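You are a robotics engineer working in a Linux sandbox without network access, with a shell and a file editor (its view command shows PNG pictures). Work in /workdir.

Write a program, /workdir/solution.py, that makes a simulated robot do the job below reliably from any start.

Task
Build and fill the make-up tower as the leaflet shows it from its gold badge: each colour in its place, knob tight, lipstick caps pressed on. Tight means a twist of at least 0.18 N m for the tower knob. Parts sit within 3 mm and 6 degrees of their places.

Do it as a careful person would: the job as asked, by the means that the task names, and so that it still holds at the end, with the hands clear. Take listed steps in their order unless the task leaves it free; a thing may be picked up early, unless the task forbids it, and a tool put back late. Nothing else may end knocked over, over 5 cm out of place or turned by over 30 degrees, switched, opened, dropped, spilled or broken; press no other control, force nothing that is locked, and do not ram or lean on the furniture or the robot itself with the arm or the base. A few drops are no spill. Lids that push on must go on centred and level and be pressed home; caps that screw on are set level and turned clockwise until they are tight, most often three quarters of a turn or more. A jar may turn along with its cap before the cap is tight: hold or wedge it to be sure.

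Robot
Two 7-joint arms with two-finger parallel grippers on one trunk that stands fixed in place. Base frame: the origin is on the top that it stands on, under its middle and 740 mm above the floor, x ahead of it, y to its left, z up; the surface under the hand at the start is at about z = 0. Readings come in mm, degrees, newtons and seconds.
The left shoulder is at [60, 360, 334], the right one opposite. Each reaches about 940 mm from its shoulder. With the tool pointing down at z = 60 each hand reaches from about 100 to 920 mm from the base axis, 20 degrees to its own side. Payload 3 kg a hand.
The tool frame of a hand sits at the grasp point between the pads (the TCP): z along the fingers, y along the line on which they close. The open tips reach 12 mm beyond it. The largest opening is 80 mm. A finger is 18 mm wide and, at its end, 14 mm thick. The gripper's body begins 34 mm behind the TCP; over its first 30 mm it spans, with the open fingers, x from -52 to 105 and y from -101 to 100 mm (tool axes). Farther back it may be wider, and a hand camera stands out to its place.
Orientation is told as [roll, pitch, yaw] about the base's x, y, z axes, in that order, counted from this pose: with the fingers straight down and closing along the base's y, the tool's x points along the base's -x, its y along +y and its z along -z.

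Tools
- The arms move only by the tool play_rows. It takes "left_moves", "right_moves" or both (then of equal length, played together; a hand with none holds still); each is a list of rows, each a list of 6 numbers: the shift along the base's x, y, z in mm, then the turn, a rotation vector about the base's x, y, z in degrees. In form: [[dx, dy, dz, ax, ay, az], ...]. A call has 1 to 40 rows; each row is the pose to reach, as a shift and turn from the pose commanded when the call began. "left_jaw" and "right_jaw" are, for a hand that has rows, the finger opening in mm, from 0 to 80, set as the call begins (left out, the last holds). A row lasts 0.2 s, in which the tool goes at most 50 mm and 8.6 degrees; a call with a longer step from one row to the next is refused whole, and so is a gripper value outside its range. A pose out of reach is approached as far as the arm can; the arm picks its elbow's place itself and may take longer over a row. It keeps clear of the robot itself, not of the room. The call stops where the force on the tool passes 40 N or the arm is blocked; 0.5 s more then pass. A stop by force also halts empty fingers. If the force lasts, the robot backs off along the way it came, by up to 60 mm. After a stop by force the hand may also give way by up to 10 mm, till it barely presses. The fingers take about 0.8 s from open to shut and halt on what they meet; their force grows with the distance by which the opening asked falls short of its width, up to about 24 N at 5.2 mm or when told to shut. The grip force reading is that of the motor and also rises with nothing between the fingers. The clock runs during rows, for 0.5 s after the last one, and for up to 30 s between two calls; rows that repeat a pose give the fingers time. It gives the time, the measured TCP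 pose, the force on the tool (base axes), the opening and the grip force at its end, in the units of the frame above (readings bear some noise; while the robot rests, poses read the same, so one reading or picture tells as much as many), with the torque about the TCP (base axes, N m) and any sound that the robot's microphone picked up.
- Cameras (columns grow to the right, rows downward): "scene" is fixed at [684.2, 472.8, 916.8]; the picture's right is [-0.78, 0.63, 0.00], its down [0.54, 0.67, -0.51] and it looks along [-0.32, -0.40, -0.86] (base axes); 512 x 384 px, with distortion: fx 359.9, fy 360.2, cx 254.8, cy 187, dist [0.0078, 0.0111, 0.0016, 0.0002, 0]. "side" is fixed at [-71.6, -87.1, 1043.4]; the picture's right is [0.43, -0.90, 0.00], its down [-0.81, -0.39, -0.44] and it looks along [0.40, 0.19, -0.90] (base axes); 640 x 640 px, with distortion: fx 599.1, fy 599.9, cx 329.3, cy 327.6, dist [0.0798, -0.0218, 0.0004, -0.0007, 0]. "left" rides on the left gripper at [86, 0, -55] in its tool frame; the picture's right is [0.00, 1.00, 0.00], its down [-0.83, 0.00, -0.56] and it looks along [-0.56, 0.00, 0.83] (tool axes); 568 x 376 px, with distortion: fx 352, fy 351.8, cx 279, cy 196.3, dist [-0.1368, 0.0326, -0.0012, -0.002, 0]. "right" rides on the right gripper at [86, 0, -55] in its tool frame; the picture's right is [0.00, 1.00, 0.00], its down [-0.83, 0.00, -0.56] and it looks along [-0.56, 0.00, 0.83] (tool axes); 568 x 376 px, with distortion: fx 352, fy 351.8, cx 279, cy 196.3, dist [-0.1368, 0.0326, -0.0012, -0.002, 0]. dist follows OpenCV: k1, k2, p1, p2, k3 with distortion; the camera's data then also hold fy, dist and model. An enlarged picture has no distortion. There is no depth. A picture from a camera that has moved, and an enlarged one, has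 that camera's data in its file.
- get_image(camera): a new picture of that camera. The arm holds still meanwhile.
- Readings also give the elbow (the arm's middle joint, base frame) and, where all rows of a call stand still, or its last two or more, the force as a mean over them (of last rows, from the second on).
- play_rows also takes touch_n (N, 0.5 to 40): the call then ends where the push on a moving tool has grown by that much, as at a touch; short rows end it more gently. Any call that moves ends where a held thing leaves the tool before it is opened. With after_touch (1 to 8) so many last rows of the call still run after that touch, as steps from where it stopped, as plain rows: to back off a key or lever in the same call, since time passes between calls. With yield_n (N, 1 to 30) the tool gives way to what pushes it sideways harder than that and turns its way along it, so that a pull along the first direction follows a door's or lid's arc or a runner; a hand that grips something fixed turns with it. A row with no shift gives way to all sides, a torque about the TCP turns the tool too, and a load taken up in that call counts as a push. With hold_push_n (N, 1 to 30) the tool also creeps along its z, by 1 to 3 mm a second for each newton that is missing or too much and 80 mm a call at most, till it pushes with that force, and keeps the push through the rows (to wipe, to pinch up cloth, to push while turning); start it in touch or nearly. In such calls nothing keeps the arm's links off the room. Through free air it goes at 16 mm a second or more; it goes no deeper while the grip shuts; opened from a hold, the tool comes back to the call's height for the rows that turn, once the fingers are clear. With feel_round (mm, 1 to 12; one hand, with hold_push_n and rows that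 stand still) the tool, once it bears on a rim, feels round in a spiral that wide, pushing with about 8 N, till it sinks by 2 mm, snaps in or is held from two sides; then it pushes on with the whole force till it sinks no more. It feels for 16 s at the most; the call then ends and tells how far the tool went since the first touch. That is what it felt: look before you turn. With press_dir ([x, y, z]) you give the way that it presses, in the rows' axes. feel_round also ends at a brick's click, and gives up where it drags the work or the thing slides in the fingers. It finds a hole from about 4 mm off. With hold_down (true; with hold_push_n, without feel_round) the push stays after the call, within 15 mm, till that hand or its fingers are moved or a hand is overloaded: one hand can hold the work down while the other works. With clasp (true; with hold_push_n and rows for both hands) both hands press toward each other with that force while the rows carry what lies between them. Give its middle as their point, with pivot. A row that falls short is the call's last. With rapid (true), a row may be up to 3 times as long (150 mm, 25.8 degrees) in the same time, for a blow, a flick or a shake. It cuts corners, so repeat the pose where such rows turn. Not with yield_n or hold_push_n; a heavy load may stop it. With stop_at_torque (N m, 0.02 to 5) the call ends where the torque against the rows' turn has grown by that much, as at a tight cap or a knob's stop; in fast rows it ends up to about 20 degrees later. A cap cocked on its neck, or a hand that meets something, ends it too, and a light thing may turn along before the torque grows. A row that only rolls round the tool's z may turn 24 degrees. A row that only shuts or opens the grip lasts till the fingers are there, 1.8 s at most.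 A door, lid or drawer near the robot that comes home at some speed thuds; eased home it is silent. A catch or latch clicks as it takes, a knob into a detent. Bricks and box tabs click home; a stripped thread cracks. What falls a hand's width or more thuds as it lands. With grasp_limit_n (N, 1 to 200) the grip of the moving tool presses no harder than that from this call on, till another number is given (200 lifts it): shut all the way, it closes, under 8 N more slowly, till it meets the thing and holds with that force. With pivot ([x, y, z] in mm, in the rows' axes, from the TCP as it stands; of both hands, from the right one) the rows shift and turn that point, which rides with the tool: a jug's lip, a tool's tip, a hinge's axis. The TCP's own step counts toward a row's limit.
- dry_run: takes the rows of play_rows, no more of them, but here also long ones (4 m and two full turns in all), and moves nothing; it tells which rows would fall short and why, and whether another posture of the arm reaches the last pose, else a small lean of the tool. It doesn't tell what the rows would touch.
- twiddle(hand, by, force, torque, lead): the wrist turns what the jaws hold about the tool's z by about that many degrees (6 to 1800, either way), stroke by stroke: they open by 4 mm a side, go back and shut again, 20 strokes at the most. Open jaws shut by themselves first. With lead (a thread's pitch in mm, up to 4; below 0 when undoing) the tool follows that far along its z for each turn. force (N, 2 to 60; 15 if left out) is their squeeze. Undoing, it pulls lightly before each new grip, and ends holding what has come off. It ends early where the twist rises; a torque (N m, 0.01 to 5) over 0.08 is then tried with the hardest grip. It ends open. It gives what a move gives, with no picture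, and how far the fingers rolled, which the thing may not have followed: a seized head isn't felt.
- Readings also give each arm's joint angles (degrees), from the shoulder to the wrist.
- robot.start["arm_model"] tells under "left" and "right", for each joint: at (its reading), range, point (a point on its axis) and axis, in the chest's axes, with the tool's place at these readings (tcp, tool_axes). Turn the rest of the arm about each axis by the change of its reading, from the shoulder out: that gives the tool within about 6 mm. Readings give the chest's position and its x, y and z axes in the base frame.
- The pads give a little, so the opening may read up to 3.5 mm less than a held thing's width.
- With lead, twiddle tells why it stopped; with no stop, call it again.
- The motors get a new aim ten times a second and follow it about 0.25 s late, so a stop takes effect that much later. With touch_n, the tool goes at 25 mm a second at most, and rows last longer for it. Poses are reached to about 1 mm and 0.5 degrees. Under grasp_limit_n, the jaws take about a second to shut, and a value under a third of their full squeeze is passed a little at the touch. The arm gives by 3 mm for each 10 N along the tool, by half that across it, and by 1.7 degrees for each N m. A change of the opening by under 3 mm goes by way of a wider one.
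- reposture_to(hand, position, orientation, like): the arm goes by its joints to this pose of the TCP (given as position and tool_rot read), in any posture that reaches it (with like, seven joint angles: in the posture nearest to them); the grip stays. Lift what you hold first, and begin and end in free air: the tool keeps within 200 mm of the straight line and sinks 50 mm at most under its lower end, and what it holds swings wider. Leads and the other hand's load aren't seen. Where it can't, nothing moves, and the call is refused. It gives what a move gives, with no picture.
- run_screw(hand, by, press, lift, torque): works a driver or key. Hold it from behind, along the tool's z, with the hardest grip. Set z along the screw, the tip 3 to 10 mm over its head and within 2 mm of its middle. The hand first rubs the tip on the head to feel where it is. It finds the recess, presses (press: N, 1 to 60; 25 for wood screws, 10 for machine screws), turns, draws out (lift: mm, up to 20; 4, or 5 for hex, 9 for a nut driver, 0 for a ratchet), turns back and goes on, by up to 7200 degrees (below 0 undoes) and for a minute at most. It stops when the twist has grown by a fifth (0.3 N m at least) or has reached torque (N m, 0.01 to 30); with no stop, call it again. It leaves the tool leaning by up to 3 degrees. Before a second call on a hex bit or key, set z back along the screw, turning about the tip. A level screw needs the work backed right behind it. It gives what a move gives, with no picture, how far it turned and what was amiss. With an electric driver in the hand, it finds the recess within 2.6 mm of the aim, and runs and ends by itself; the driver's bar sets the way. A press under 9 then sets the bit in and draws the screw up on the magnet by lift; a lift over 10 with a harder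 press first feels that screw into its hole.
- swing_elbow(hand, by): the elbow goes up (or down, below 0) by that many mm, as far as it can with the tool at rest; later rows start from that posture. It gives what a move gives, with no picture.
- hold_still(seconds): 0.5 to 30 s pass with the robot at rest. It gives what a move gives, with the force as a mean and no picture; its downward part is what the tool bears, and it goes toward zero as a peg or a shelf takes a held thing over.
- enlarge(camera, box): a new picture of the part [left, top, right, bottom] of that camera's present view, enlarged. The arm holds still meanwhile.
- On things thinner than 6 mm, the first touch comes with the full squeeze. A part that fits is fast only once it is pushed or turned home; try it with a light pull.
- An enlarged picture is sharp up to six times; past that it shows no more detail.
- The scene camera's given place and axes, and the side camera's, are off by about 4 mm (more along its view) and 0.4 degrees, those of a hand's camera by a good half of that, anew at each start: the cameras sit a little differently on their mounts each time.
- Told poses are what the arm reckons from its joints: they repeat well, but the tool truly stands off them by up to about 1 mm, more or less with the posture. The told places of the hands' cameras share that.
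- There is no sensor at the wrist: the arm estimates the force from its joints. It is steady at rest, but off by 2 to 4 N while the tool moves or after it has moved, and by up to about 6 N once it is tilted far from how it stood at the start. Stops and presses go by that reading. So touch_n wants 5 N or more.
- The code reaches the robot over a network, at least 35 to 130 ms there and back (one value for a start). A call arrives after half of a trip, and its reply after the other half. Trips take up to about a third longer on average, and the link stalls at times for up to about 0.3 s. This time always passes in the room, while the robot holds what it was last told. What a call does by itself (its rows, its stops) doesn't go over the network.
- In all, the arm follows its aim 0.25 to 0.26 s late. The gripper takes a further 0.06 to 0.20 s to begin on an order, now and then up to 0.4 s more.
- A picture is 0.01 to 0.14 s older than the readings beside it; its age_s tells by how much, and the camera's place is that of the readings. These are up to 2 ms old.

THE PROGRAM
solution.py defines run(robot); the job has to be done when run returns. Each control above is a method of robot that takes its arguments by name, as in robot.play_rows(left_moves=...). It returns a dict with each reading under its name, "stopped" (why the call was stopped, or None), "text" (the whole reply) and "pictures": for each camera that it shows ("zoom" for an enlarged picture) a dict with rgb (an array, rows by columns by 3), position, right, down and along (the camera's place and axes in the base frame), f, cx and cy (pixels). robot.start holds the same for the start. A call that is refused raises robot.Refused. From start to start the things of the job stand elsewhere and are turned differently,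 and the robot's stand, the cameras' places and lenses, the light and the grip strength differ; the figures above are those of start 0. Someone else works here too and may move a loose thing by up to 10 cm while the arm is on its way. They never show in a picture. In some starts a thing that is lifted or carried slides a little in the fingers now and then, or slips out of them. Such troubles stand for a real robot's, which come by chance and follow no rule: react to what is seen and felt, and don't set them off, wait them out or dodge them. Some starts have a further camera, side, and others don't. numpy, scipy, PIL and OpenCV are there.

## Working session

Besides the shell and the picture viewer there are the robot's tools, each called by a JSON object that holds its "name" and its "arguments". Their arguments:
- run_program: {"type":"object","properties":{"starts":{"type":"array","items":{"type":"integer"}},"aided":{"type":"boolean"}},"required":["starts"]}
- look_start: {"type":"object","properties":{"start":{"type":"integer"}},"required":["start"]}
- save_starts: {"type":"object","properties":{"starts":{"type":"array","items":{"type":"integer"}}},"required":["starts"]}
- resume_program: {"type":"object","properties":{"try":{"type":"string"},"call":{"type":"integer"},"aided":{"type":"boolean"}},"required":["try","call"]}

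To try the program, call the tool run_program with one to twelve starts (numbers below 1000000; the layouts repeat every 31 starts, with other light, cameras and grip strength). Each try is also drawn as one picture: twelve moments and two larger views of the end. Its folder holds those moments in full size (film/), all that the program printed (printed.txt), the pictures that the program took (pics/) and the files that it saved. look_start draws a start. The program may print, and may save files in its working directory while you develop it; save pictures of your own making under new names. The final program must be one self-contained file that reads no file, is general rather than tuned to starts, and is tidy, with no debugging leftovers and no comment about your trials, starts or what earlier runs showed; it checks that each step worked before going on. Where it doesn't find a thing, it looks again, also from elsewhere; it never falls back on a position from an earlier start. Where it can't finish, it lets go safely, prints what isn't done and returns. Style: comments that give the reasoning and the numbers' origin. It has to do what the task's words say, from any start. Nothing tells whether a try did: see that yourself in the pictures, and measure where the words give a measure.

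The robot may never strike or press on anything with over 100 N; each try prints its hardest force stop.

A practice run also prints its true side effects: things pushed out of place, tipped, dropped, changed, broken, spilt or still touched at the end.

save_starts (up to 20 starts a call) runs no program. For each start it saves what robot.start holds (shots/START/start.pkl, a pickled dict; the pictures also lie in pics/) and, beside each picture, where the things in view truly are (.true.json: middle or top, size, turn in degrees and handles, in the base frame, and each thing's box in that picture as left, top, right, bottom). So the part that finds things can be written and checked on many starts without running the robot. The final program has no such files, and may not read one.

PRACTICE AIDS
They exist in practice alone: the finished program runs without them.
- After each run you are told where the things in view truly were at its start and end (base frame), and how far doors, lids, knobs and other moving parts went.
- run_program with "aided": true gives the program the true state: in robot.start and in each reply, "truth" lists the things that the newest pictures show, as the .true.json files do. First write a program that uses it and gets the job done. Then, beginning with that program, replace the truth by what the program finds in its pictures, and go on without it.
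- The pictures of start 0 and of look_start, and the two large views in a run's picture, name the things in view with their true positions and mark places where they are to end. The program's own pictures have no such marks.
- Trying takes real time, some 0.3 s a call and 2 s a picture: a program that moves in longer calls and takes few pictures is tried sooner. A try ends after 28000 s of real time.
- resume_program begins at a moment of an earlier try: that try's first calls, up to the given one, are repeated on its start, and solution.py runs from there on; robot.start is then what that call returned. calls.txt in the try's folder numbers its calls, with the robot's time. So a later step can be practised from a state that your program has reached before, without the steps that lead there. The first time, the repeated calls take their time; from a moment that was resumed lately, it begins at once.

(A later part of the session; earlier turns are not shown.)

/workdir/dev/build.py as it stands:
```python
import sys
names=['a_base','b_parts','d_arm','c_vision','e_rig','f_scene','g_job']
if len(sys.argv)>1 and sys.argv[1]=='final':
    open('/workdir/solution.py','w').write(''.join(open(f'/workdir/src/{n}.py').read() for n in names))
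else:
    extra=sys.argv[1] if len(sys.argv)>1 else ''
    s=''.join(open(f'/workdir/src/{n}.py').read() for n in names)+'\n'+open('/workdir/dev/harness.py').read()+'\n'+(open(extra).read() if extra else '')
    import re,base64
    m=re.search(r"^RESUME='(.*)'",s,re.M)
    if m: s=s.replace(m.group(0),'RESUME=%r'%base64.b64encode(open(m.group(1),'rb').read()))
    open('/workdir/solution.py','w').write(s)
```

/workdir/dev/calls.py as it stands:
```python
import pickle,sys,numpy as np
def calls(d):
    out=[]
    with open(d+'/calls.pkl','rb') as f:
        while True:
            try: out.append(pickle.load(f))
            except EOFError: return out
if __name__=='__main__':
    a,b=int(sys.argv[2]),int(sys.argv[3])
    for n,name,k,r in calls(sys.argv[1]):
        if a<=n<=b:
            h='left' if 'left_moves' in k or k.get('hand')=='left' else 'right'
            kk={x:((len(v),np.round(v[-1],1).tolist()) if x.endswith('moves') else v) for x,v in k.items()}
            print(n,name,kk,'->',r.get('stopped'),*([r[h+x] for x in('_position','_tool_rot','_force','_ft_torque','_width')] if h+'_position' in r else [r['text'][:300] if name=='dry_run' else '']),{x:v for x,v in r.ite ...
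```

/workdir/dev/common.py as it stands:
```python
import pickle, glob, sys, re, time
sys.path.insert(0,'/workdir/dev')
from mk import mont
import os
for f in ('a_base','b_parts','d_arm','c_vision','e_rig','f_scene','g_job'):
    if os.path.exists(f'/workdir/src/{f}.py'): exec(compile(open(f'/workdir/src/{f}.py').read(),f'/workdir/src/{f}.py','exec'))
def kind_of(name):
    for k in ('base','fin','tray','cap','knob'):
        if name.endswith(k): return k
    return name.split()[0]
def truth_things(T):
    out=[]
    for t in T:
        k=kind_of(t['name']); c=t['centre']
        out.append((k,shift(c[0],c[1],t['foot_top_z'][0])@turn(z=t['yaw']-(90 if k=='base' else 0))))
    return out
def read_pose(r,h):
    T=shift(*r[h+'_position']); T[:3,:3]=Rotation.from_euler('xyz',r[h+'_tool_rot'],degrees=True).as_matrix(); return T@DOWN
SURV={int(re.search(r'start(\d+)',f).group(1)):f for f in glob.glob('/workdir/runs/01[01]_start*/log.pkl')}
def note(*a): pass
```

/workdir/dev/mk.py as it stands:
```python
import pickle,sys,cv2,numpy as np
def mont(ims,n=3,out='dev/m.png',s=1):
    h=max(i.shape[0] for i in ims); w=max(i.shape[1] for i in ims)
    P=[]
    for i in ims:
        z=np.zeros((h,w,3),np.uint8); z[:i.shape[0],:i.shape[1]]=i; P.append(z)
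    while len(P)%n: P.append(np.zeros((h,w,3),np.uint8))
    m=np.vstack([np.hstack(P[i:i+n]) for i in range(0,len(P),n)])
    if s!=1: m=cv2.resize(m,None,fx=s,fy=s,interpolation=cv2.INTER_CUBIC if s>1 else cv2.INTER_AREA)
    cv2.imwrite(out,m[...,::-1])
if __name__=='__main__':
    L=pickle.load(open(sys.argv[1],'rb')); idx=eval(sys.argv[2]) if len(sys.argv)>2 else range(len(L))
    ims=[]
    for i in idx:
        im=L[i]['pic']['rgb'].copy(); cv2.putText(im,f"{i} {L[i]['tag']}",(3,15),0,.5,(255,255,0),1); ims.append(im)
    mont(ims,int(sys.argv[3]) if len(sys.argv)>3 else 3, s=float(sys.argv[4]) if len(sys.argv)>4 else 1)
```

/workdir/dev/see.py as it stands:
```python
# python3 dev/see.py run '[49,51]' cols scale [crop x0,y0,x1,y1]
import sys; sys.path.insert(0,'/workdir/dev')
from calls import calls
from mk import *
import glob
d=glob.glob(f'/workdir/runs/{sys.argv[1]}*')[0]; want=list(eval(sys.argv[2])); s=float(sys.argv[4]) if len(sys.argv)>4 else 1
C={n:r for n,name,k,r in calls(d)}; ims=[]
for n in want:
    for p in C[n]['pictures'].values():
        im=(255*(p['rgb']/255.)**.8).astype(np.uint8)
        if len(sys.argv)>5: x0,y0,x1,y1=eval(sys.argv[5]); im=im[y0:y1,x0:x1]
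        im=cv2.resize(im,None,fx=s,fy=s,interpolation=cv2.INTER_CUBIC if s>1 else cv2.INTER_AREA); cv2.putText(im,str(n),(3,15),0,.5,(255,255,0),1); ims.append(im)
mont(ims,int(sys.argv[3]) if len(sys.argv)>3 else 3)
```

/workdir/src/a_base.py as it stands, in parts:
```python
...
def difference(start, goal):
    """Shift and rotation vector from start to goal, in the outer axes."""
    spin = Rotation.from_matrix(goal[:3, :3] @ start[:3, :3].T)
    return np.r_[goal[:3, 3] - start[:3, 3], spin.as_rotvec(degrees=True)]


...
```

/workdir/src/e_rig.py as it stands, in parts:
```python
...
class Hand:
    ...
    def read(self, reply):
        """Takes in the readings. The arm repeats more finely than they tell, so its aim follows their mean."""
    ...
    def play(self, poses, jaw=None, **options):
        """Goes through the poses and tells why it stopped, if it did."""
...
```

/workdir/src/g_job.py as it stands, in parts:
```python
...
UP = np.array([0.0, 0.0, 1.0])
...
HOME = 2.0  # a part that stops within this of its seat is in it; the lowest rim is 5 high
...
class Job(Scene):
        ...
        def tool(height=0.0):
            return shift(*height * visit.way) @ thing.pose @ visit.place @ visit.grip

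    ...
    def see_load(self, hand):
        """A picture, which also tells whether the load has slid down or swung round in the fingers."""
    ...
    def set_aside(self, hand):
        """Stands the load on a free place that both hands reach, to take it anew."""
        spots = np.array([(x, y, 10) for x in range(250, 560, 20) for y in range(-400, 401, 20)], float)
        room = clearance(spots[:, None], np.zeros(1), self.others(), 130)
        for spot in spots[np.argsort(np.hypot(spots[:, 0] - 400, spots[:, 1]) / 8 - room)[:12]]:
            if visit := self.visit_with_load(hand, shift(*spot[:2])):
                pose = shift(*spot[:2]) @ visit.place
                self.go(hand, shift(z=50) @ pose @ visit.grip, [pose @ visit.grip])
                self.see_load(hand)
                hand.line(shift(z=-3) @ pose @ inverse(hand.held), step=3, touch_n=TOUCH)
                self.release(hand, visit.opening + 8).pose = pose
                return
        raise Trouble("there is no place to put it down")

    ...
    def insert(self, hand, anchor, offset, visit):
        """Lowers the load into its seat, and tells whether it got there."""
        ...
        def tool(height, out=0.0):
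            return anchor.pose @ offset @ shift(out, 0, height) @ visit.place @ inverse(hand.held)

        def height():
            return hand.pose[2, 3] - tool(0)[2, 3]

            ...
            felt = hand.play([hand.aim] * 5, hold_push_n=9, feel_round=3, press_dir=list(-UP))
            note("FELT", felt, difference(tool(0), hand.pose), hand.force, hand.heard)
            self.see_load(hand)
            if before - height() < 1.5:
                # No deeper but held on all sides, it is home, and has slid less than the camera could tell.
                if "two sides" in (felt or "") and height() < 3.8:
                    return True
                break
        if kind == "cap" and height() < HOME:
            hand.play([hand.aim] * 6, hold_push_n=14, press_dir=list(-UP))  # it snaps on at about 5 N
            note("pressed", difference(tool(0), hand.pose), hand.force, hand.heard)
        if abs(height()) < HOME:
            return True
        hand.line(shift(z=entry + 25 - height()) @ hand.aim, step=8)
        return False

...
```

View /workdir/dev/m.png

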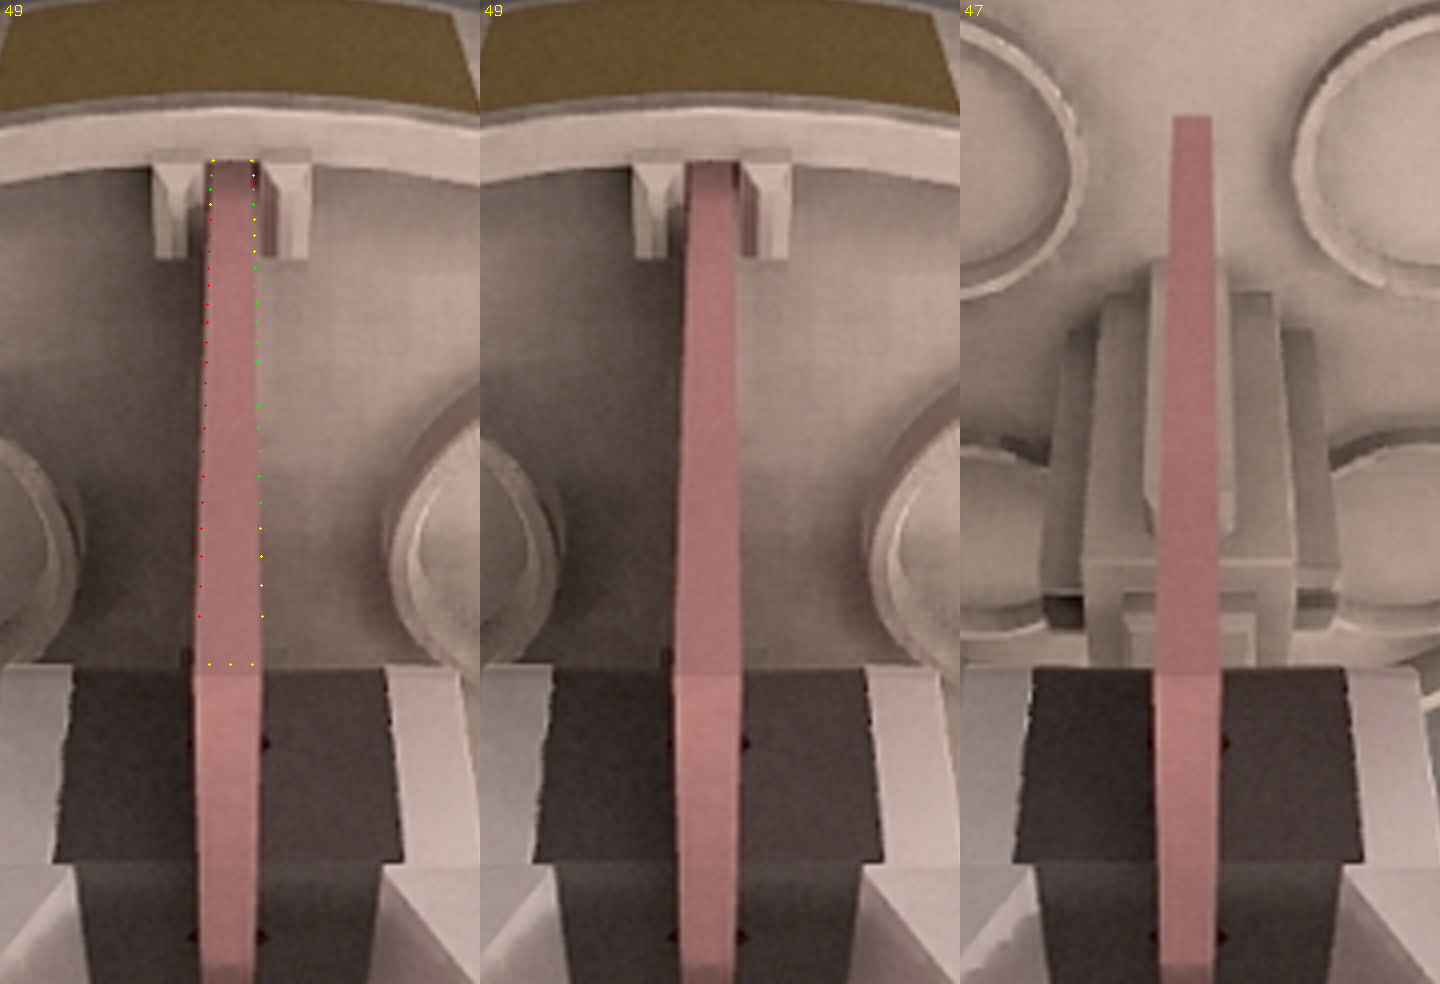

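```bash
cd /workdir; python3 - <<'E'
s=open('src/g_job.py').read()
old=s[s.index("        self.see_load(hand)\n        for _ in range(3):\n            before"):s.index("        if kind == \"cap\" and height() < HOME:")]
new='''        for _ in range(0 if kind == "fin" else 3):
            before = height()
            if before < HOME:
                break
            felt = hand.play([hand.aim] * 5, hold_push_n=9, feel_round=3, press_dir=list(-UP))
            note("FELT", felt, difference(tool(0), hand.pose), hand.force, hand.heard)
            if before - height() < 1.5:
                # No deeper but held on all sides, it is home, and has slid less than the camera could tell.
                if "two sides" in (felt or "") and height() < 3.8:
                    return True
                break
'''
s=s.replace(old,new)
open('src/g_job.py','w').write(s)
E
python3 dev/build.py
```

```text
(no output)
```

{"name": "run_program", "arguments": {"starts": [1,4,5,8], "aided": true}}

```text
start 1: the program ran to its end; ended at 801 s after 537 calls; force stops 0; side effects: none; picture: runs/020_start1/film.png
truly, at the start (base frame, mm): make-up tower base middle [350.0, 0.0, 45.0], turned -90.0 degrees; divider fin middle [158.0, 170.0, 32.0], turned -100.0 degrees; blue night cream pot middle [224.0, -56.0, 17.0], turned -101.0 degrees; red lipstick middle [453.0, -189.0, 32.0], turned -50.0 degrees; divider fin middle [191.0, 164.0, 32.0], turned -100.0 degrees; green clay mask pot middle [374.0, 445.0, 17.0], turned 105.0 degrees; pink lipstick middle [404.0, -330.0, 32.0], turned -176.0 degrees; divider fin middle [225.0, 158.0, 32.0], turned -100.0 degrees; yellow lip butter pot middle [308.0, 312.0, 17.0], turned -83.0 degrees; purple lipstick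 middle [215.0, -130.0, 32.0], turned 76.0 degrees; divider fin middle [258.0, 152.0, 32.0], turned -100.0 degrees; black eye gel pot middle [477.0, 349.0, 17.0], turned -138.0 degrees; orange lipstick middle [475.0, -279.0, 32.0], turned -17.0 degrees; lipstick tray middle [478.0, 206.0, 11.0], turned -91.0 degrees; gold lipstick cap middle [534.0, 40.0, 19.0], turned -117.0 degrees; gold lipstick cap middle [198.0, -360.0, 19.0], turned 40.0 degrees
truly, at the end (base frame, mm): make-up tower base middle [344.0, 21.0, 45.0], turned -96.0 degrees; divider fin middle [349.0, 68.0, 42.0], turned -96.0 degrees; blue night cream pot middle [224.0, -56.0, 17.0], turned -101.0 degrees; red lipstick middle [453.0, -189.0, 32.0], turned -50.0 degrees; divider fin middle [398.0, 15.0, 47.0], turned 174.0 degrees; green clay mask pot middle [378.0, -19.0, 31.0], turned 57.0 degrees; pink lipstick middle [404.0, -330.0, 32.0], turned -176.0 degrees; divider fin middle [340.0, -27.0, 42.0], turned -96.0 degrees; yellow lip butter pot middle [383.0, 51.0, 34.0], turned 1.0 degrees; purple lipstick middle [215.0, -130.0, 32.0], turned 76.0 degrees; divider fin middle [298.0, 25.0, 42.0], turned 175.0 degrees; black eye gel pot middle [304.0, -14.0, 31.0], turned 83.0 degrees; orange lipstick middle [475.0, -279.0, 32.0], turned -17.0 degrees; lipstick tray middle [478.0, 206.0, 11.0], turned -91.0 degrees; gold lipstick cap middle [534.0, 40.0, 19.0], turned -117.0 degrees; gold lipstick cap middle [198.0, -360.0, 19.0], turned 40.0 degrees
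Stopped: the green pot wasn't found 12

start 4: the program ran to its end; ended at 257 s after 161 calls; force stops 0; side effects: none; picture: runs/020_start4/film.png
truly, at the start (base frame, mm): make-up tower base middle [471.0, 35.0, 45.0], turned 175.0 degrees; divider fin middle [246.0, 216.0, 32.0], turned -109.0 degrees; blue night cream pot middle [294.0, -11.0, 17.0], turned -39.0 degrees; red lipstick middle [481.0, -325.0, 32.0], turned 56.0 degrees; divider fin middle [278.0, 205.0, 32.0], turned -109.0 degrees; green clay mask pot middle [233.0, 388.0, 17.0], turned -140.0 degrees; pink lipstick middle [320.0, -134.0, 32.0], turned -167.0 degrees; divider fin middle [311.0, 194.0, 32.0], turned -109.0 degrees; yellow lip butter pot middle [229.0, 111.0, 17.0], turned -126.0 degrees; purple lipstick middle [300.0, -434.0, 32.0], turned 41.0 degrees; divider fin middle [343.0, 183.0, 32.0], turned -109.0 degrees; black eye gel pot middle [382.0, 428.0, 17.0], turned 3.0 degrees; orange lipstick middle [261.0, 49.0, 32.0], turned 74.0 degrees; lipstick tray middle [509.0, 229.0, 11.0], turned -78.0 degrees; gold lipstick cap middle [162.0, -236.0, 19.0], turned 24.0 degrees; gold lipstick cap middle [512.0, -212.0, 19.0], turned -160.0 degrees
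truly, at the end (base frame, mm): make-up tower base middle [469.0, 35.0, 45.0], turned 175.0 degrees; divider fin middle [392.0, -267.0, 2.0], turned -180.0 degrees; blue night cream pot middle [294.0, -11.0, 17.0], turned -39.0 degrees; red lipstick middle [481.0, -325.0, 32.0], turned 56.0 degrees; divider fin middle [464.0, -12.0, 42.0], turned -95.0 degrees; green clay mask pot middle [233.0, 388.0, 17.0], turned -140.0 degrees; pink lipstick middle [320.0, -134.0, 32.0], turned -167.0 degrees; divider fin middle [422.0, 39.0, 42.0], turned 175.0 degrees; yellow lip butter pot middle [229.0, 111.0, 17.0], turned -126.0 degrees; purple lipstick middle [300.0, -434.0, 32.0], turned 41.0 degrees; divider fin middle [473.0, 83.0, 42.0], turned -95.0 degrees; black eye gel pot middle [382.0, 428.0, 17.0], turned 3.0 degrees; orange lipstick middle [261.0, 49.0, 32.0], turned 74.0 degrees; lipstick tray middle [509.0, 229.0, 11.0], turned -78.0 degrees; gold lipstick cap middle [162.0, -236.0, 19.0], turned 24.0 degrees; gold lipstick cap middle [512.0, -212.0, 19.0], turned -160.0 degrees
Stopped: no grip was found 15

start 5: the program ran to its end; ended at 787 s after 413 calls; force stops 0; side effects: tower stick2 is still touched; picture: runs/020_start5/film.png
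truly, at the start (base frame, mm): make-up tower base middle [340.0, -21.0, 45.0], turned -94.0 degrees; divider fin middle [197.0, 165.0, 32.0], turned -88.0 degrees; blue night cream pot middle [199.0, 69.0, 17.0], turned 41.0 degrees; red lipstick middle [444.0, -212.0, 32.0], turned -116.0 degrees; divider fin middle [231.0, 166.0, 32.0], turned -88.0 degrees; green clay mask pot middle [423.0, 416.0, 17.0], turned 8.0 degrees; pink lipstick middle [117.0, -13.0, 32.0], turned 87.0 degrees; divider fin middle [265.0, 168.0, 32.0], turned -88.0 degrees; yellow lip butter pot middle [530.0, -5.0, 17.0], turned -119.0 degrees; purple lipstick middle [505.0, -69.0, 32.0], turned -13.0 degrees; divider fin middle [299.0, 169.0, 32.0], turned -88.0 degrees; black eye gel pot middle [298.0, 264.0, 17.0], turned -43.0 degrees; orange lipstick middle [384.0, -181.0, 32.0], turned 84.0 degrees; lipstick tray middle [428.0, 187.0, 11.0], turned -144.0 degrees; gold lipstick cap middle [428.0, -268.0, 19.0], turned 86.0 degrees; gold lipstick cap middle [464.0, -151.0, 19.0], turned 169.0 degrees
truly, at the end (base frame, mm): make-up tower base middle [344.0, -12.0, 45.0], turned 126.0 degrees; divider fin middle [316.0, 26.0, 42.0], turned 126.0 degrees; blue night cream pot middle [399.0, -19.0, 35.0], turned 71.0 degrees; red lipstick middle [444.0, -212.0, 32.0], turned -116.0 degrees; divider fin middle [382.0, 15.0, 42.0], turned 36.0 degrees; green clay mask pot middle [284.0, 0.0, 36.0], turned -125.0 degrees; pink lipstick middle [117.0, -13.0, 32.0], turned 87.0 degrees; divider fin middle [371.0, -51.0, 42.0], turned 126.0 degrees; yellow lip butter pot middle [335.0, -65.0, 31.0], turned 142.0 degrees; purple lipstick middle [505.0, -69.0, 111.0], turned -11.0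 degrees; divider fin middle [304.0, -40.0, 42.0], turned 36.0 degrees; black eye gel pot middle [352.0, 40.0, 31.0], turned 56.0 degrees; orange lipstick middle [384.0, -181.0, 32.0], turned 84.0 degrees; lipstick tray middle [343.0, -12.0, 81.0], turned 36.0 degrees; gold lipstick cap middle [428.0, -268.0, 19.0], turned 86.0 degrees; gold lipstick cap middle [464.0, -151.0, 19.0], turned 169.0 degrees
Stopped: the left hand has no way there 8
<run_path>.OutOfReach: the left hand has no way there

start 8: the program ran to its end; ended at 1228 s after 633 calls; force stops 0; side effects: none; picture: runs/020_start8/film.png
truly, at the start (base frame, mm): make-up tower base middle [375.0, 15.0, 45.0], turned -172.0 degrees; divider fin middle [256.0, 170.0, 32.0], turned -73.0 degrees; blue night cream pot middle [264.0, 478.0, 17.0], turned -44.0 degrees; red lipstick middle [527.0, -22.0, 32.0], turned 45.0 degrees; divider fin middle [288.0, 179.0, 32.0], turned -73.0 degrees; green clay mask pot middle [159.0, 78.0, 17.0], turned -27.0 degrees; pink lipstick middle [536.0, -85.0, 32.0], turned -14.0 degrees; divider fin middle [321.0, 189.0, 32.0], turned -73.0 degrees; yellow lip butter pot middle [96.0, 154.0, 17.0], turned -168.0 degrees; purple lipstick middle [431.0, -262.0, 32.0], turned 148.0 degrees; divider fin middle [353.0, 199.0, 32.0], turned -73.0 degrees; black eye gel pot middle [213.0, 407.0, 17.0], turned -155.0 degrees; orange lipstick middle [549.0, -207.0, 32.0], turned -154.0 degrees; lipstick tray middle [483.0, 221.0, 11.0], turned -152.0 degrees; gold lipstick cap middle [507.0, 71.0, 19.0], turned 166.0 degrees; gold lipstick cap middle [135.0, -69.0, 19.0], turned 166.0 degrees
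truly, at the end (base frame, mm): make-up tower base middle [388.0, 17.0, 45.0], turned 107.0 degrees; divider fin middle [403.0, -29.0, 42.0], turned 107.0 degrees; blue night cream pot middle [435.0, -7.0, 31.0], turned -106.0 degrees; red lipstick middle [527.0, -22.0, 32.0], turned 45.0 degrees; divider fin middle [343.0, 3.0, 42.0], turned -163.0 degrees; green clay mask pot middle [341.0, 41.0, 31.0], turned -147.0 degrees; pink lipstick middle [536.0, -85.0, 32.0], turned -14.0 degrees; divider fin middle [375.0, 62.0, 42.0], turned 107.0 degrees; yellow lip butter pot middle [364.0, -29.0, 31.0], turned 142.0 degrees; purple lipstick middle [431.0, -262.0, 32.0], turned 148.0 degrees; divider fin middle [433.0, 31.0, 42.0], turned -163.0 degrees; black eye gel pot middle [417.0, 68.0, 35.0], turned -28.0 degrees; orange lipstick middle [549.0, -207.0, 32.0], turned -154.0 degrees; lipstick tray middle [388.0, 16.0, 81.0], turned 106.0 degrees; gold lipstick cap middle [507.0, 71.0, 19.0], turned 166.0 degrees; gold lipstick cap middle [135.0, -69.0, 19.0], turned 166.0 degrees
Stopped: the badge wasn't found 9
```

```bash
cd /workdir; tail -n +17 runs/020_start1/notes.txt | cut -c1-170 | grep -v "locate fin\|^[0-9]* in hand" | head -90
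```

```text
32 plan fin right <257.0 151.3 4.0|79.4> 0.00 3.5 1.08 11 [0.00 0.00 1.00]
41 grasp None 2.40 [0.17 0.01 0.20 0.00 0.00 0.16] [1.70 -1.00 2.70]
45 locate base [1.11 -0.86 -0.79 0.00 0.00 -0.11] 0.62
47 locate base [0.23 0.10 -0.54 0.00 0.00 0.01] 0.64
48 down True [0.57 0.45 0.44 -0.20 0.00 0.06] [-0.80 0.10 0.70] None
51 locate base [0.23 0.24 -0.19 0.00 0.00 0.00] 0.56
51 DONE 1
51 plan fin right <223.6 157.6 4.0|79.4> 0.00 3.9 1.26 11 [0.00 0.00 1.00]
59 grasp None 2.40 [-0.03 -0.59 -0.20 0.00 0.00 -0.01] [-0.20 0.00 1.10]
63 locate base [-0.27 0.08 -0.76 0.00 0.00 -0.13] 0.68
65 locate base [-0.09 0.23 -0.53 0.00 0.00 0.05] 0.67
66 down True [0.45 0.24 -0.15 0.00 0.30 -0.11] [-0.10 -0.20 3.4] None
69 locate base [0.16 0.01 -0.56 0.00 0.00 -0.20] 0.63
69 DONE 2
69 plan fin right <190.2 163.8 4.0|79.4> 0.00 5.3 0.83 11 [0.00 0.00 1.00]
77 grasp None 2.40 [0.61 0.32 0.10 0.04 -0.31 0.18] [1.10 0.40 1.00]
81 locate base [-0.44 -0.33 -0.12 0.00 0.00 0.42] 0.45
83 locate base [0.05 0.05 -0.06 0.00 0.00 -0.02] 0.47
84 down True [-0.61 -0.38 0.01 -0.11 0.03 -0.17] [-0.80 0.30 2.80] None
87 locate base [0.13 -0.16 -0.08 0.00 0.00 -0.26] 0.50
87 DONE 3
87 plan fin right <156.8 170.0 4.0|79.4> 15.0 3.0 1.01 17 [-0.05 -0.25 0.97]
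89 TROUBLE OutOfReach('the right hand has no way there')
89 plan fin right <156.8 170.0 4.0|79.4> 15.0 2.43 2.02 17 [0.00 0.00 1.00]
97 grasp None 2.40 [0.30 0.35 -0.08 -0.10 0.02 -0.17] [0.00 0.60 3.4]
101 locate base [-0.12 0.16 -0.58 0.00 0.00 0.08] 0.64
103 locate base [0.07 0.06 -0.50 0.00 0.00 0.03] 0.63
104 down True [0.57 -0.63 0.06 -0.07 0.00 -0.01] [0.40 0.60 0.70] None
107 locate base [0.19 0.25 -0.59 0.00 0.00 -0.06] 0.68
107 DONE 4
107 plan black left <475.8 348.1 0.0|0.7> 30.0 0.89 3.2 53.2 [0.00 0.00 1.00]
112 locate black [0.23 0.54 -0.26 0.00 0.00 0.02] 0.64
114 locate black [0.41 0.01 -0.89 0.00 0.00 0.07] 0.77
116 grasp None 37.9 [-0.11 0.10 0.17 -0.08 -0.20 -0.25] [0.80 -1.00 1.00]
120 SLID [-6.2 0.40 -3.8 0.02 -16.2 0.02] 0.45 0.68 37.9
120 locate base [-0.55 0.24 -0.08 0.00 0.00 0.13] 0.34
122 locate base [-0.00 -0.16 -0.10 0.00 0.00 0.04] 0.45
123 down True [-0.10 0.20 3.4 -0.15 -0.14 -0.02] [0.00 -1.10 2.60] None
124 FELT None [-3.2 -0.80 2.29 -0.24 -0.25 1.93] [2.00 -2.50 8.4] None
128 locate base [-0.15 0.96 -0.05 0.00 0.00 -0.31] 0.40
130 locate base [-0.03 -0.10 -0.13 0.00 0.00 0.03] 0.44
131 down True [-0.33 0.84 2.69 0.12 -0.02 -0.36] [-0.10 -1.30 2.90] None
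132 FELT None [-0.53 4.9 2.59 0.29 0.01 1.39] [-6.5 2.60 10.9] None
136 locate base [-2.08 4.1 -0.15 0.00 0.00 -1.66] 0.39
138 locate base [0.04 -0.10 -0.12 0.00 0.00 0.01] 0.44
139 down True [-0.06 -0.26 2.39 0.05 0.05 -0.11] [1.00 -1.10 3.4] None
140 FELT None [-0.66 0.34 1.39 -0.10 -0.50 -0.01] [4.6 -0.40 7.4] None
143 locate base [2.69 2.56 0.22 0.00 0.00 -0.75] 0.37
143 locate black [-0.30 -0.31 0.01 0.00 0.00 -0.00] 0.17
146 locate base [-0.30 0.36 -0.10 0.00 0.00 0.14] 0.50
146 locate black [0.03 0.69 -0.01 0.00 0.00 0.00] 0.66
146 DONE 5
146 plan yellow right <306.8 312.0 0.0|-0.1> 22.0 0.93 3.2 53.2 [0.00 0.00 1.00]
151 locate yellow [1.97 -0.32 0.24 0.00 0.00 -0.02] 0.93
153 locate yellow [-0.14 0.10 0.19 0.00 0.00 -0.03] 0.93
155 grasp None 37.9 [-0.45 -0.44 -0.25 -0.01 -0.14 0.05] [-0.80 2.50 0.20]
159 SLID [-8.4 0.03 -3.8 0.00 -19.9 0.00] 0.48 0.59 37.9
159 locate base [0.63 -1.01 -0.36 0.00 0.00 -0.30] 0.37
161 locate base [-0.16 0.05 -0.41 0.00 0.00 0.10] 0.41
162 down True [1.10 -0.23 3.4 -0.09 -0.17 0.06] [-0.70 -0.20 0.60] None
163 FELT None [-0.20 -2.43 1.94 0.58 -0.24 -1.14] [-1.90 6.0 10.0] None
166 locate base [0.17 -2.21 -0.28 0.00 0.00 -1.16] 0.34
166 locate yellow [-0.34 -0.22 -0.37 0.00 0.00 0.03] 0.81
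166 DONE 6
166 plan green left <373.2 445.1 0.0|0.9> 30.0 0.89 2.92 53.2 [0.00 0.00 1.00]
171 locate green [1.12 0.12 0.04 0.00 0.00 -0.00] 0.82
173 locate green [-0.05 0.01 -0.04 0.00 0.00 -0.00] 0.87
175 grasp None 37.9 [0.10 0.01 0.07 0.09 0.10 -0.11] [-0.20 -0.20 1.20]
179 SLID [-1.98 -0.05 -5.0 0.06 -7.6 0.04] 0.26 0.74 37.9
179 locate base [-0.39 1.11 -0.42 0.00 0.00 0.26] 0.38
181 locate base [0.03 -0.05 -0.40 0.00 0.00 0.05] 0.33
182 down True [0.74 -0.50 5.4 -0.31 -0.03 -0.10] [0.40 -1.50 1.70] None
183 FELT stopped in row 5 (left hand): it sank and bears again, or is held from two sides; the commanded pose is now the measured one [3.0 0.70 5.5 0.69 0.34 1.59] [-1.20
187 locate base [-0.99 4.9 -0.60 0.00 0.00 -0.13] 0.38
189 locate base [0.03 -0.35 -0.40 0.00 0.00 -0.03] 0.34
190 down True [0.01 -0.73 5.6 0.02 0.05 0.23] [-0.10 -0.80 1.50] None
191 FELT None [-3.2 2.77 3.8 0.02 -0.26 0.05] [1.00 -1.10 11.1] None
192 FELT stopped in row 5 (left hand): it sank and bears again, or is held from two sides; the commanded pose is now the measured one [-7.6 8.5 3.2 -0.73 0.12 2.96] [-0.1
195 locate base [-1.50 -2.24 0.00 0.00 0.00 0.14] 0.04
195 TROUBLE Lost("the base isn't where it was")
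204 again base [-5.7 10.5 0.00 0.00 0.00 -1.61] 0.47
210 badge <344.2 20.7 0.0|-95.5> [0.00 0.00 0.00 0.00] 0.46
213 badge <344.1 20.5 0.0|-95.5> [0.00 0.00 0.00 0.96] 0.45
266 TROUBLE Trouble("the green pot wasn't found")
320 TROUBLE Trouble("the green pot wasn't found")
374 TROUBLE Trouble("the green pot wasn't found")
428 TROUBLE Trouble("the green pot wasn't found")
482 TROUBLE Trouble("the green pot wasn't found")
536 TROUBLE Trouble("the green pot wasn't found")
536 STOPPED the green pot wasn't found
```

```bash
cd /workdir; python3 dev/see.py 020_start1 '[120,122,128,159,161,166,179,181,187]' 3 0.85; cat > dev/tr.py <<'E'
# python3 dev/tr.py run a b word : truth of things with this word in their name, with the tool pose
import sys; sys.path.insert(0,'/workdir/dev')
from rep import *
d=glob.glob(f'/workdir/runs/{sys.argv[1]}')[0]; a,b=int(sys.argv[2]),int(sys.argv[3]); last=None
for n,name,k,r in calls(d):
    if 'left_position' in r: last=r
    if a<=n<=b and r.get('truth') and name=='get_image':
        h=k['camera']
        print(n,h,last[h+'_position'],last[h+'_tool_rot'],last[h+'_width'],[{x:v for x,v in t.items() if x not in('box','name','handles')} for t in r['truth'] if sys.argv[4] in t['name']])
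E
python3 dev/tr.py 020_start1 112 146 black | cut -c1-300
```

```text
112 left [477.3, 348.7, 112.2] [-0.1, 29.9, 0.5] 79.9 [{'centre': [477.0, 349.0, 17.0], 'size': [39.0, 39.0, 33.0], 'yaw': -138.0, 'tilt': 0, 'foot_top_z': [0.0, 33.0]}]
114 left [477.6, 348.6, 84.0] [-0.1, 29.8, 0.4] 53.0 [{'centre': [477.0, 349.0, 17.0], 'size': [39.0, 39.0, 33.0], 'yaw': -138.0, 'tilt': 0, 'foot_top_z': [0.0, 33.0]}]
120 left [311.3, -38.6, 101.4] [0.1, 29.7, -135.4] 37.9 [{'centre': [312.0, -37.0, 86.0], 'size': [39.0, 39.0, 33.0], 'yaw': 86.0, 'tilt': 0, 'foot_top_z': [69.0, 102.0]}]
122 left [309.3, -39.2, 73.4] [0.4, 46.2, -134.9] 37.9 [{'centre': [314.0, -35.0, 59.0], 'size': [39.0, 39.0, 33.0], 'yaw': 87.0, 'tilt': 16, 'foot_top_z': [35.0, 82.0]}]
128 left [308.6, -38.8, 100.1] [-0.1, 46.3, -135.5] 37.9 [{'centre': [313.0, -35.0, 85.0], 'size': [39.0, 39.0, 33.0], 'yaw': 87.0, 'tilt': 13, 'foot_top_z': [63.0, 108.0]}]
130 left [308.7, -38.3, 72.0] [-0.1, 46.2, -136.0] 37.9 [{'centre': [313.0, -34.0, 58.0], 'size': [39.0, 39.0, 33.0], 'yaw': 86.0, 'tilt': 13, 'foot_top_z': [35.0, 80.0]}]
136 left [308.7, -39.1, 101.7] [-0.1, 46.0, -135.4] 37.9 [{'centre': [313.0, -35.0, 87.0], 'size': [39.0, 39.0, 33.0], 'yaw': 87.0, 'tilt': 12, 'foot_top_z': [65.0, 109.0]}]
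138 left [305.2, -33.2, 73.7] [-0.2, 46.0, -137.2] 37.9 [{'centre': [309.0, -30.0, 59.0], 'size': [39.0, 39.0, 33.0], 'yaw': 85.0, 'tilt': 12, 'foot_top_z': [37.0, 81.0]}]
143 left [303.4, -32.9, 124.9] [0.1, 46.2, -135.7] 43.0 [{'centre': [311.0, -29.0, 31.0], 'size': [39.0, 39.0, 33.0], 'yaw': 85.0, 'tilt': 0, 'foot_top_z': [14.0, 47.0]}]
146 left [361.1, 59.3, 204.8] [0.1, 0.0, -120.2] 79.9 [{'centre': [311.0, -29.0, 31.0], 'size': [39.0, 39.0, 33.0], 'yaw': 85.0, 'tilt': 0, 'foot_top_z': [14.0, 47.0]}]
```

View /workdir/dev/m.png

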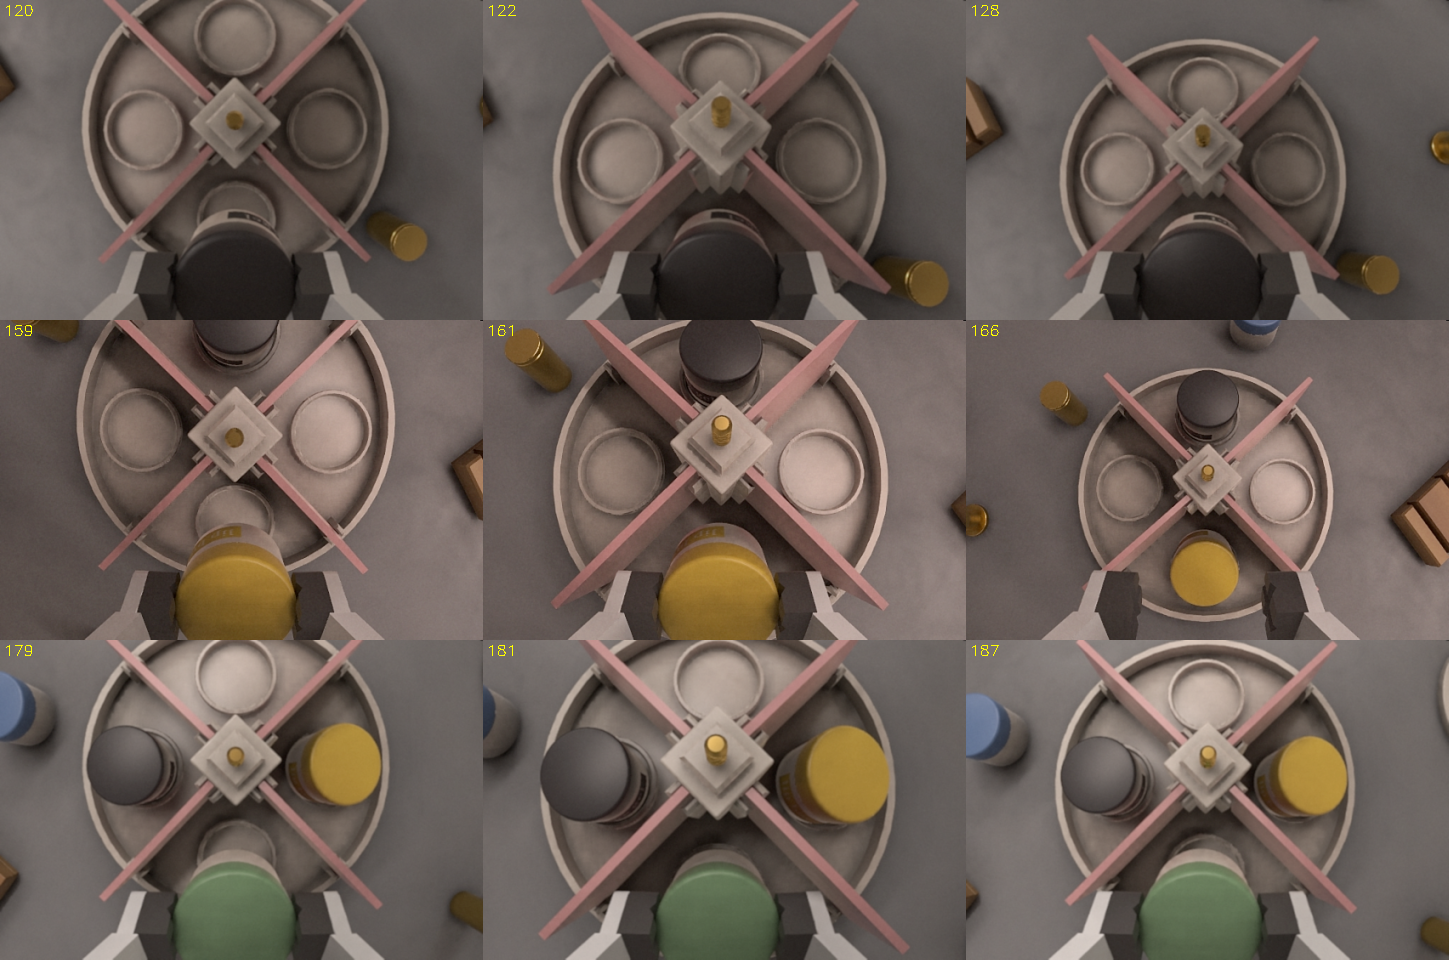

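```bash
cd /workdir; for s in 4 5 8; do echo == $s; grep -v "locate\|^[0-9]* in hand\| grasp None\| plan " runs/020_start$s/notes.txt | tail -n +15 | cut -c1-140 | awk '{k=$2 $3 $4 $5 $6; if(k!=p)print; p=k}' | head -75; done
```

```text
== 4
29 badge <471.1 33.7 0.0|84.8> [0.78 0.00 0.00 0.00] 0.62
45 down True [-0.24 0.34 -0.04 -0.15 -0.19 0.06] [-1.20 -2.50 2.80] None
48 DONE 1
63 down True [0.44 -0.22 -0.02 0.07 -0.04 0.02] [1.40 -0.40 0.10] None
66 DONE 2
81 down True [-0.24 0.18 -0.22 -0.02 -0.23 0.13] [-1.00 -0.40 2.10] None
84 DONE 3
95 TROUBLE OutOfReach('the right hand has no way there')
95 ASIDE
96 TROUBLE OutOfReach('the right hand has no way there')
96 ASIDE
100 DROPPED fin <390.4 -240.0 26.0|-180.0 s0.1> stopped in row 11 (right hand): the force on the tool changed by as much as was asked; the c
100 TROUBLE Lost("the fin isn't where it was")
111 fin [[0.75 <387.8 -240.2 0.0|0.7>] [0.07 <-71.4 -248.1 0.0|89.5>]]
123 SLID [17.1 -0.06 -9.0 0.02 26.4 -0.05] 0.66 0.90 2.40
126 down True [0.38 -0.50 15.8 -0.13 -0.15 0.05] [1.90 0.50 -0.20] None
127 ASIDE
137 TROUBLE Lost("the fin isn't where it was")
146 fin [[0.21 <392.8 -242.2 0.0|-3.3>] [0.04 <-71.4 -253.8 0.0|88.9>]]
161 fin [[0.41 <392.5 -255.5 0.0|2.3>] [0.11 <-67.9 470.5 0.0|90.5>]]
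161 TROUBLE OutOfReach('the left hand has no way there')
161 TROUBLE OutOfReach('the right hand has no way there')
161 TROUBLE OutOfReach('the left hand has no way there')
161 TROUBLE OutOfReach('the right hand has no way there')
161 TROUBLE Trouble('no grip was found')
161 STOPPED no grip was found
161 END real 379 in calls 311 sim 257.2 cpu 47
== 5
29 badge <340.2 -21.2 0.0|85.7> [0.00 0.00 0.00 0.00] 0.65
32 badge <340.7 -21.4 0.0|85.7> [0.00 0.77 0.00 0.00] 0.64
48 down True [0.32 0.48 0.25 -0.13 0.05 0.09] [1.20 -1.20 1.00] None
51 DONE 1
66 down True [0.35 0.41 0.09 0.08 -0.17 0.06] [1.80 1.00 2.50] None
69 DONE 2
84 down True [0.45 0.52 -0.14 0.19 0.02 -0.11] [0.30 -1.30 0.10] None
87 DONE 3
102 down True [0.33 -0.11 0.16 0.09 -0.08 0.12] [1.00 1.50 -1.00] None
105 DONE 4
118 SLID [-6.1 -0.18 -3.8 -0.02 -16.3 -0.01] 0.36 0.73 37.9
121 down True [0.18 0.24 3.2 -0.15 0.04 -0.06] [-0.20 -0.40 1.10] None
122 FELT None [1.08 2.54 2.41 0.53 0.11 3.8] [1.20 5.1 11.2] None
129 down True [0.07 -0.12 2.61 -0.03 0.01 -0.11] [-0.80 0.20 -0.40] None
130 FELT None [-1.33 2.68 1.91 0.01 -0.36 2.37] [3.6 2.00 9.4] None
136 DONE 5
152 down True [0.25 -0.20 0.02 0.05 0.17 -0.12] [1.40 0.30 2.90] None
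155 DONE 6
165 DROPPED green <424.1 416.3 80.0|0.5 s0.3> stopped in row 5 (left hand): the held thing left the tool; the commanded pose is now the meas
165 TROUBLE Lost("the green pot isn't where it was")
174 green [[0.80 <427.8 421.9 0.0|-0.0>]]
186 SLID [-14.3 -0.02 -8.9 -0.00 -35.8 -0.00] 0.01 0.72 37.9
189 down True [0.37 -0.34 2.65 -0.25 -0.21 -0.02] [0.60 0.00 1.90] None
190 FELT None [2.97 0.96 0.95 -0.02 -0.02 0.48] [-0.50 4.1 7.3] None
201 UNSEEN
201 DONE 7
213 SLID [-13.4 -0.10 -10.2 0.00 -36.2 0.00] 0.38 0.80 38.2
216 down True [-0.22 1.32 4.3 -0.01 -0.04 -0.10] [1.70 1.90 -1.50] None
217 FELT None [-0.32 2.02 1.03 -0.40 -0.03 0.07] [-0.60 1.20 4.6] None
227 UNSEEN
227 DONE 8
239 SLID [0.80 0.22 -1.23 -0.46 -0.17 -0.21] 0.51 0.51 27.6
242 down True [-0.18 -0.42 1.12 -0.02 -0.10 0.20] [-0.40 0.00 1.40] None
245 DONE 9
247 TROUBLE OutOfReach('the left hand has no way there')
262 down True [0.01 0.08 7.3 -0.07 0.03 -0.16] [-0.90 1.20 -0.20] None
263 FELT stopped in row 5 (left hand): it sank and bears again, or is held from two sides; the commanded pose is now the measured one [-2.49
266 stroke left 60 -255
267 TROUBLE OutOfReach('the left hand has no way there')
267 stroke right 255 -60
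269 TROUBLE OutOfReach('the right hand has no way there')
269 stroke left 60 -240
270 TROUBLE OutOfReach('the left hand has no way there')
270 stroke right 255 -45
271 TROUBLE OutOfReach('the right hand has no way there')
271 stroke left 60 -225
272 TROUBLE OutOfReach('the left hand has no way there')
272 stroke right 255 -30
273 TROUBLE OutOfReach('the right hand has no way there')
273 stroke left 60 -210
274 TROUBLE OutOfReach('the left hand has no way there')
274 stroke right 255 -15
275 TROUBLE OutOfReach('the right hand has no way there')
275 stroke left 60 -195
276 TROUBLE OutOfReach('the left hand has no way there')
276 stroke right 255 0
277 TROUBLE OutOfReach('the right hand has no way there')
277 stroke left 60 -180
286 turned 210.0 None [-4.1 5.2 1.60] [-0.05 -0.12 -0.04] None
292 turned 210.0 None [-0.10 0.30 -0.20] [0.08 0.07 -0.04] None
298 turned 210.1 None [0.00 2.10 -1.30] [0.20 -0.12 0.07] None
304 turned 210.0 None [1.60 -3.3 0.80] [0.31 -0.04 -0.08] None
310 turned 210.0 None [-4.2 0.90 -0.80] [0.11 -0.30 -0.02] None
316 turned 210.0 None [1.40 0.40 0.20] [0.04 -0.01 0.00] None
322 turned 210.1 None [-5.0 1.90 0.40] [-0.02 -0.14 -0.22] None
328 turned 210.0 None [0.50 1.20 -3.6] [0.12 -0.10 -0.08] None
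334 turned 210.1 None [-4.8 2.00 1.30] [0.18 -0.06 -0.13] None
340 turned 210.0 None [-0.80 1.90 -1.10] [0.02 -0.18 -0.13] None
345 turned 154.0 stopped in row 12 (left hand): the torque grew by the amount asked; the commanded pose is now the measured one [-0.60 0.80 
347 twist 0.29 None -123.8 None
349 TROUBLE Lost("the tray isn't where it was")
358 again base [-0.41 0.74 0.00 0.00 0.00 -37.8] 0.48
364 badge <338.4 -12.9 0.0|46.0> [0.00 0.79 0.00 0.00] 0.23
364 stroke left 60 -180
372 turned 0.20 stopped in row 3 (left hand): the torque grew by the amount asked; the commanded pose is now the measured one [-2.60 2.00 -0
== 8
29 badge <375.3 14.7 0.0|8.2> [0.00 0.98 0.00 0.00] 0.65
45 down True [-0.03 -0.42 0.52 -0.06 -0.08 -0.13] [-2.00 -0.10 1.80] None
48 DONE 1
63 down True [0.36 0.51 -0.28 0.05 -0.05 -0.19] [0.10 0.30 0.90] None
66 DONE 2
81 down True [0.03 0.53 0.38 -0.21 -0.16 -0.08] [-1.30 -0.90 1.80] None
84 DONE 3
99 down True [0.28 0.19 -0.09 -0.00 -0.20 -0.05] [-2.30 0.30 2.60] None
102 DONE 4
115 SLID [-12.2 0.36 -8.9 -0.04 -34.3 -0.02] 0.59 0.78 38.1
118 down True [0.38 0.27 2.57 -0.18 -0.15 0.21] [-2.40 -0.20 2.10] None
119 FELT None [-1.12 0.87 0.07 -0.17 -0.28 0.69] [0.80 -1.50 6.6] None
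126 DONE 5
139 SLID [-8.1 -0.07 -4.7 -0.00 -20.1 -0.00] 0.46 0.75 38.1
141 SLID [1.41 0.01 -5.1 -0.01 -4.5 -0.01] 0.79 0.90 38.1
142 down True [-0.35 -0.33 8.9 -0.17 -0.37 -0.05] [-0.90 0.10 0.80] None
143 FELT None [-2.35 -0.23 7.2 0.06 -0.29 0.70] [2.50 2.80 7.1] None
144 FELT None [-3.9 -1.43 7.1 0.13 0.04 4.7] [-6.6 1.90 6.1] None
151 down True [-0.91 -0.52 7.2 -0.22 -0.08 0.03] [-2.30 0.10 0.40] None
152 FELT None [-0.41 -4.6 6.5 0.07 -0.05 1.81] [-1.20 5.4 5.7] None
159 down True [0.06 -0.04 6.7 0.02 0.12 -0.16] [-1.00 0.70 0.90] None
160 FELT None [-1.74 -1.04 5.4 0.19 0.11 1.39] [-4.5 4.5 10.3] None
161 ASIDE
179 SLID [-6.5 -0.07 -3.6 -0.01 -15.9 -0.01] 0.61 0.87 38.1
182 down True [0.38 0.37 2.87 -0.10 -0.03 0.02] [-1.10 -1.60 1.20] None
183 FELT None [-2.32 0.97 -1.03 0.28 -0.45 1.04] [4.8 -0.60 7.4] None
186 DONE 6
199 SLID [-14.7 -0.08 -8.2 0.01 -35.5 0.01] 0.29 0.65 38.1
201 SLID [8.9 -0.22 16.1 0.07 37.5 0.09] 0.36 0.57 38.1
202 down False [0.11 -0.03 -2.59 0.06 -0.28 -0.40] [-2.00 -1.20 -0.40] None
206 SLID [-17.7 0.00 3.0 -0.02 -23.0 -0.01] -0.03 0.28 38.1
208 SLID [4.1 -0.03 -4.1 0.01 0.03 0.01] 0.40 0.49 38.1
209 down False [-0.71 0.10 -2.95 0.11 -0.06 -0.08] [-1.00 -0.50 -0.10] None
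213 SLID [4.1 0.10 -4.4 -0.02 0.05 -0.01] 0.49 0.58 38.1
216 down False [-0.30 0.02 -2.09 0.02 0.07 -0.05] [-1.80 -0.50 2.30] None
217 ASIDE
220 SLID [2.54 0.05 -6.0 -0.01 -3.9 -0.00] 0.25 0.36 38.1
228 TROUBLE Lost("the green pot isn't where it was")
240 green [[0.88 <244.6 273.6 0.0|1.2>]]
255 down True [0.95 0.48 0.29 0.07 0.19 0.03] [-0.80 0.30 1.10] None
258 DONE 7
271 SLID [-1.64 0.01 -4.3 -0.08 -7.3 -0.05] 0.74 0.90 38.1
274 down True [0.41 0.06 5.1 0.01 -0.13 0.08] [0.90 -1.00 3.7] None
275 FELT None [-1.09 3.2 2.45 0.22 -0.51 3.1] [7.1 2.20 5.9] None
276 FELT None [-4.8 2.76 2.15 0.11 -0.01 4.9] [5.5 2.30 6.5] None
282 SLID [-6.1 -0.00 -0.32 0.01 -10.2 0.01] 0.63 0.88 37.8
283 down True [0.35 0.09 0.99 0.10 -0.10 -0.24] [1.60 -0.40 2.60] None
286 DONE 8
301 down True [0.51 -0.14 -0.06 0.07 -0.10 -0.25] [-0.50 -0.80 1.50] None
304 DONE 9
319 down True [0.40 0.05 1.75 0.14 0.01 0.30] [-0.80 1.50 2.60] None
322 stroke left 60 -255
323 TROUBLE OutOfReach('the left hand has no way there')
323 stroke right 255 -60
325 TROUBLE OutOfReach('the right hand has no way there')
325 stroke left 60 -240
326 TROUBLE OutOfReach('the left hand has no way there')
326 stroke right 255 -45
327 TROUBLE OutOfReach('the right hand has no way there')
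327 stroke left 60 -225
328 TROUBLE OutOfReach('the left hand has no way there')
328 stroke right 255 -30
329 TROUBLE OutOfReach('the right hand has no way there')
329 stroke left 60 -210
330 TROUBLE OutOfReach('the left hand has no way there')
330 stroke right 255 -15
331 TROUBLE OutOfReach('the right hand has no way there')
331 stroke left 60 -195
332 TROUBLE OutOfReach('the left hand has no way there')
332 stroke right 255 0
333 TROUBLE OutOfReach('the right hand has no way there')
333 stroke left 60 -180
342 turned 210.0 None [1.20 0.70 2.10] [0.05 -0.05 -0.04] None
348 turned 210.0 None [-1.20 -0.80 -0.30] [0.04 -0.14 0.02] None
354 turned 210.0 None [-0.50 -1.40 1.30] [0.18 0.03 0.03] None
```

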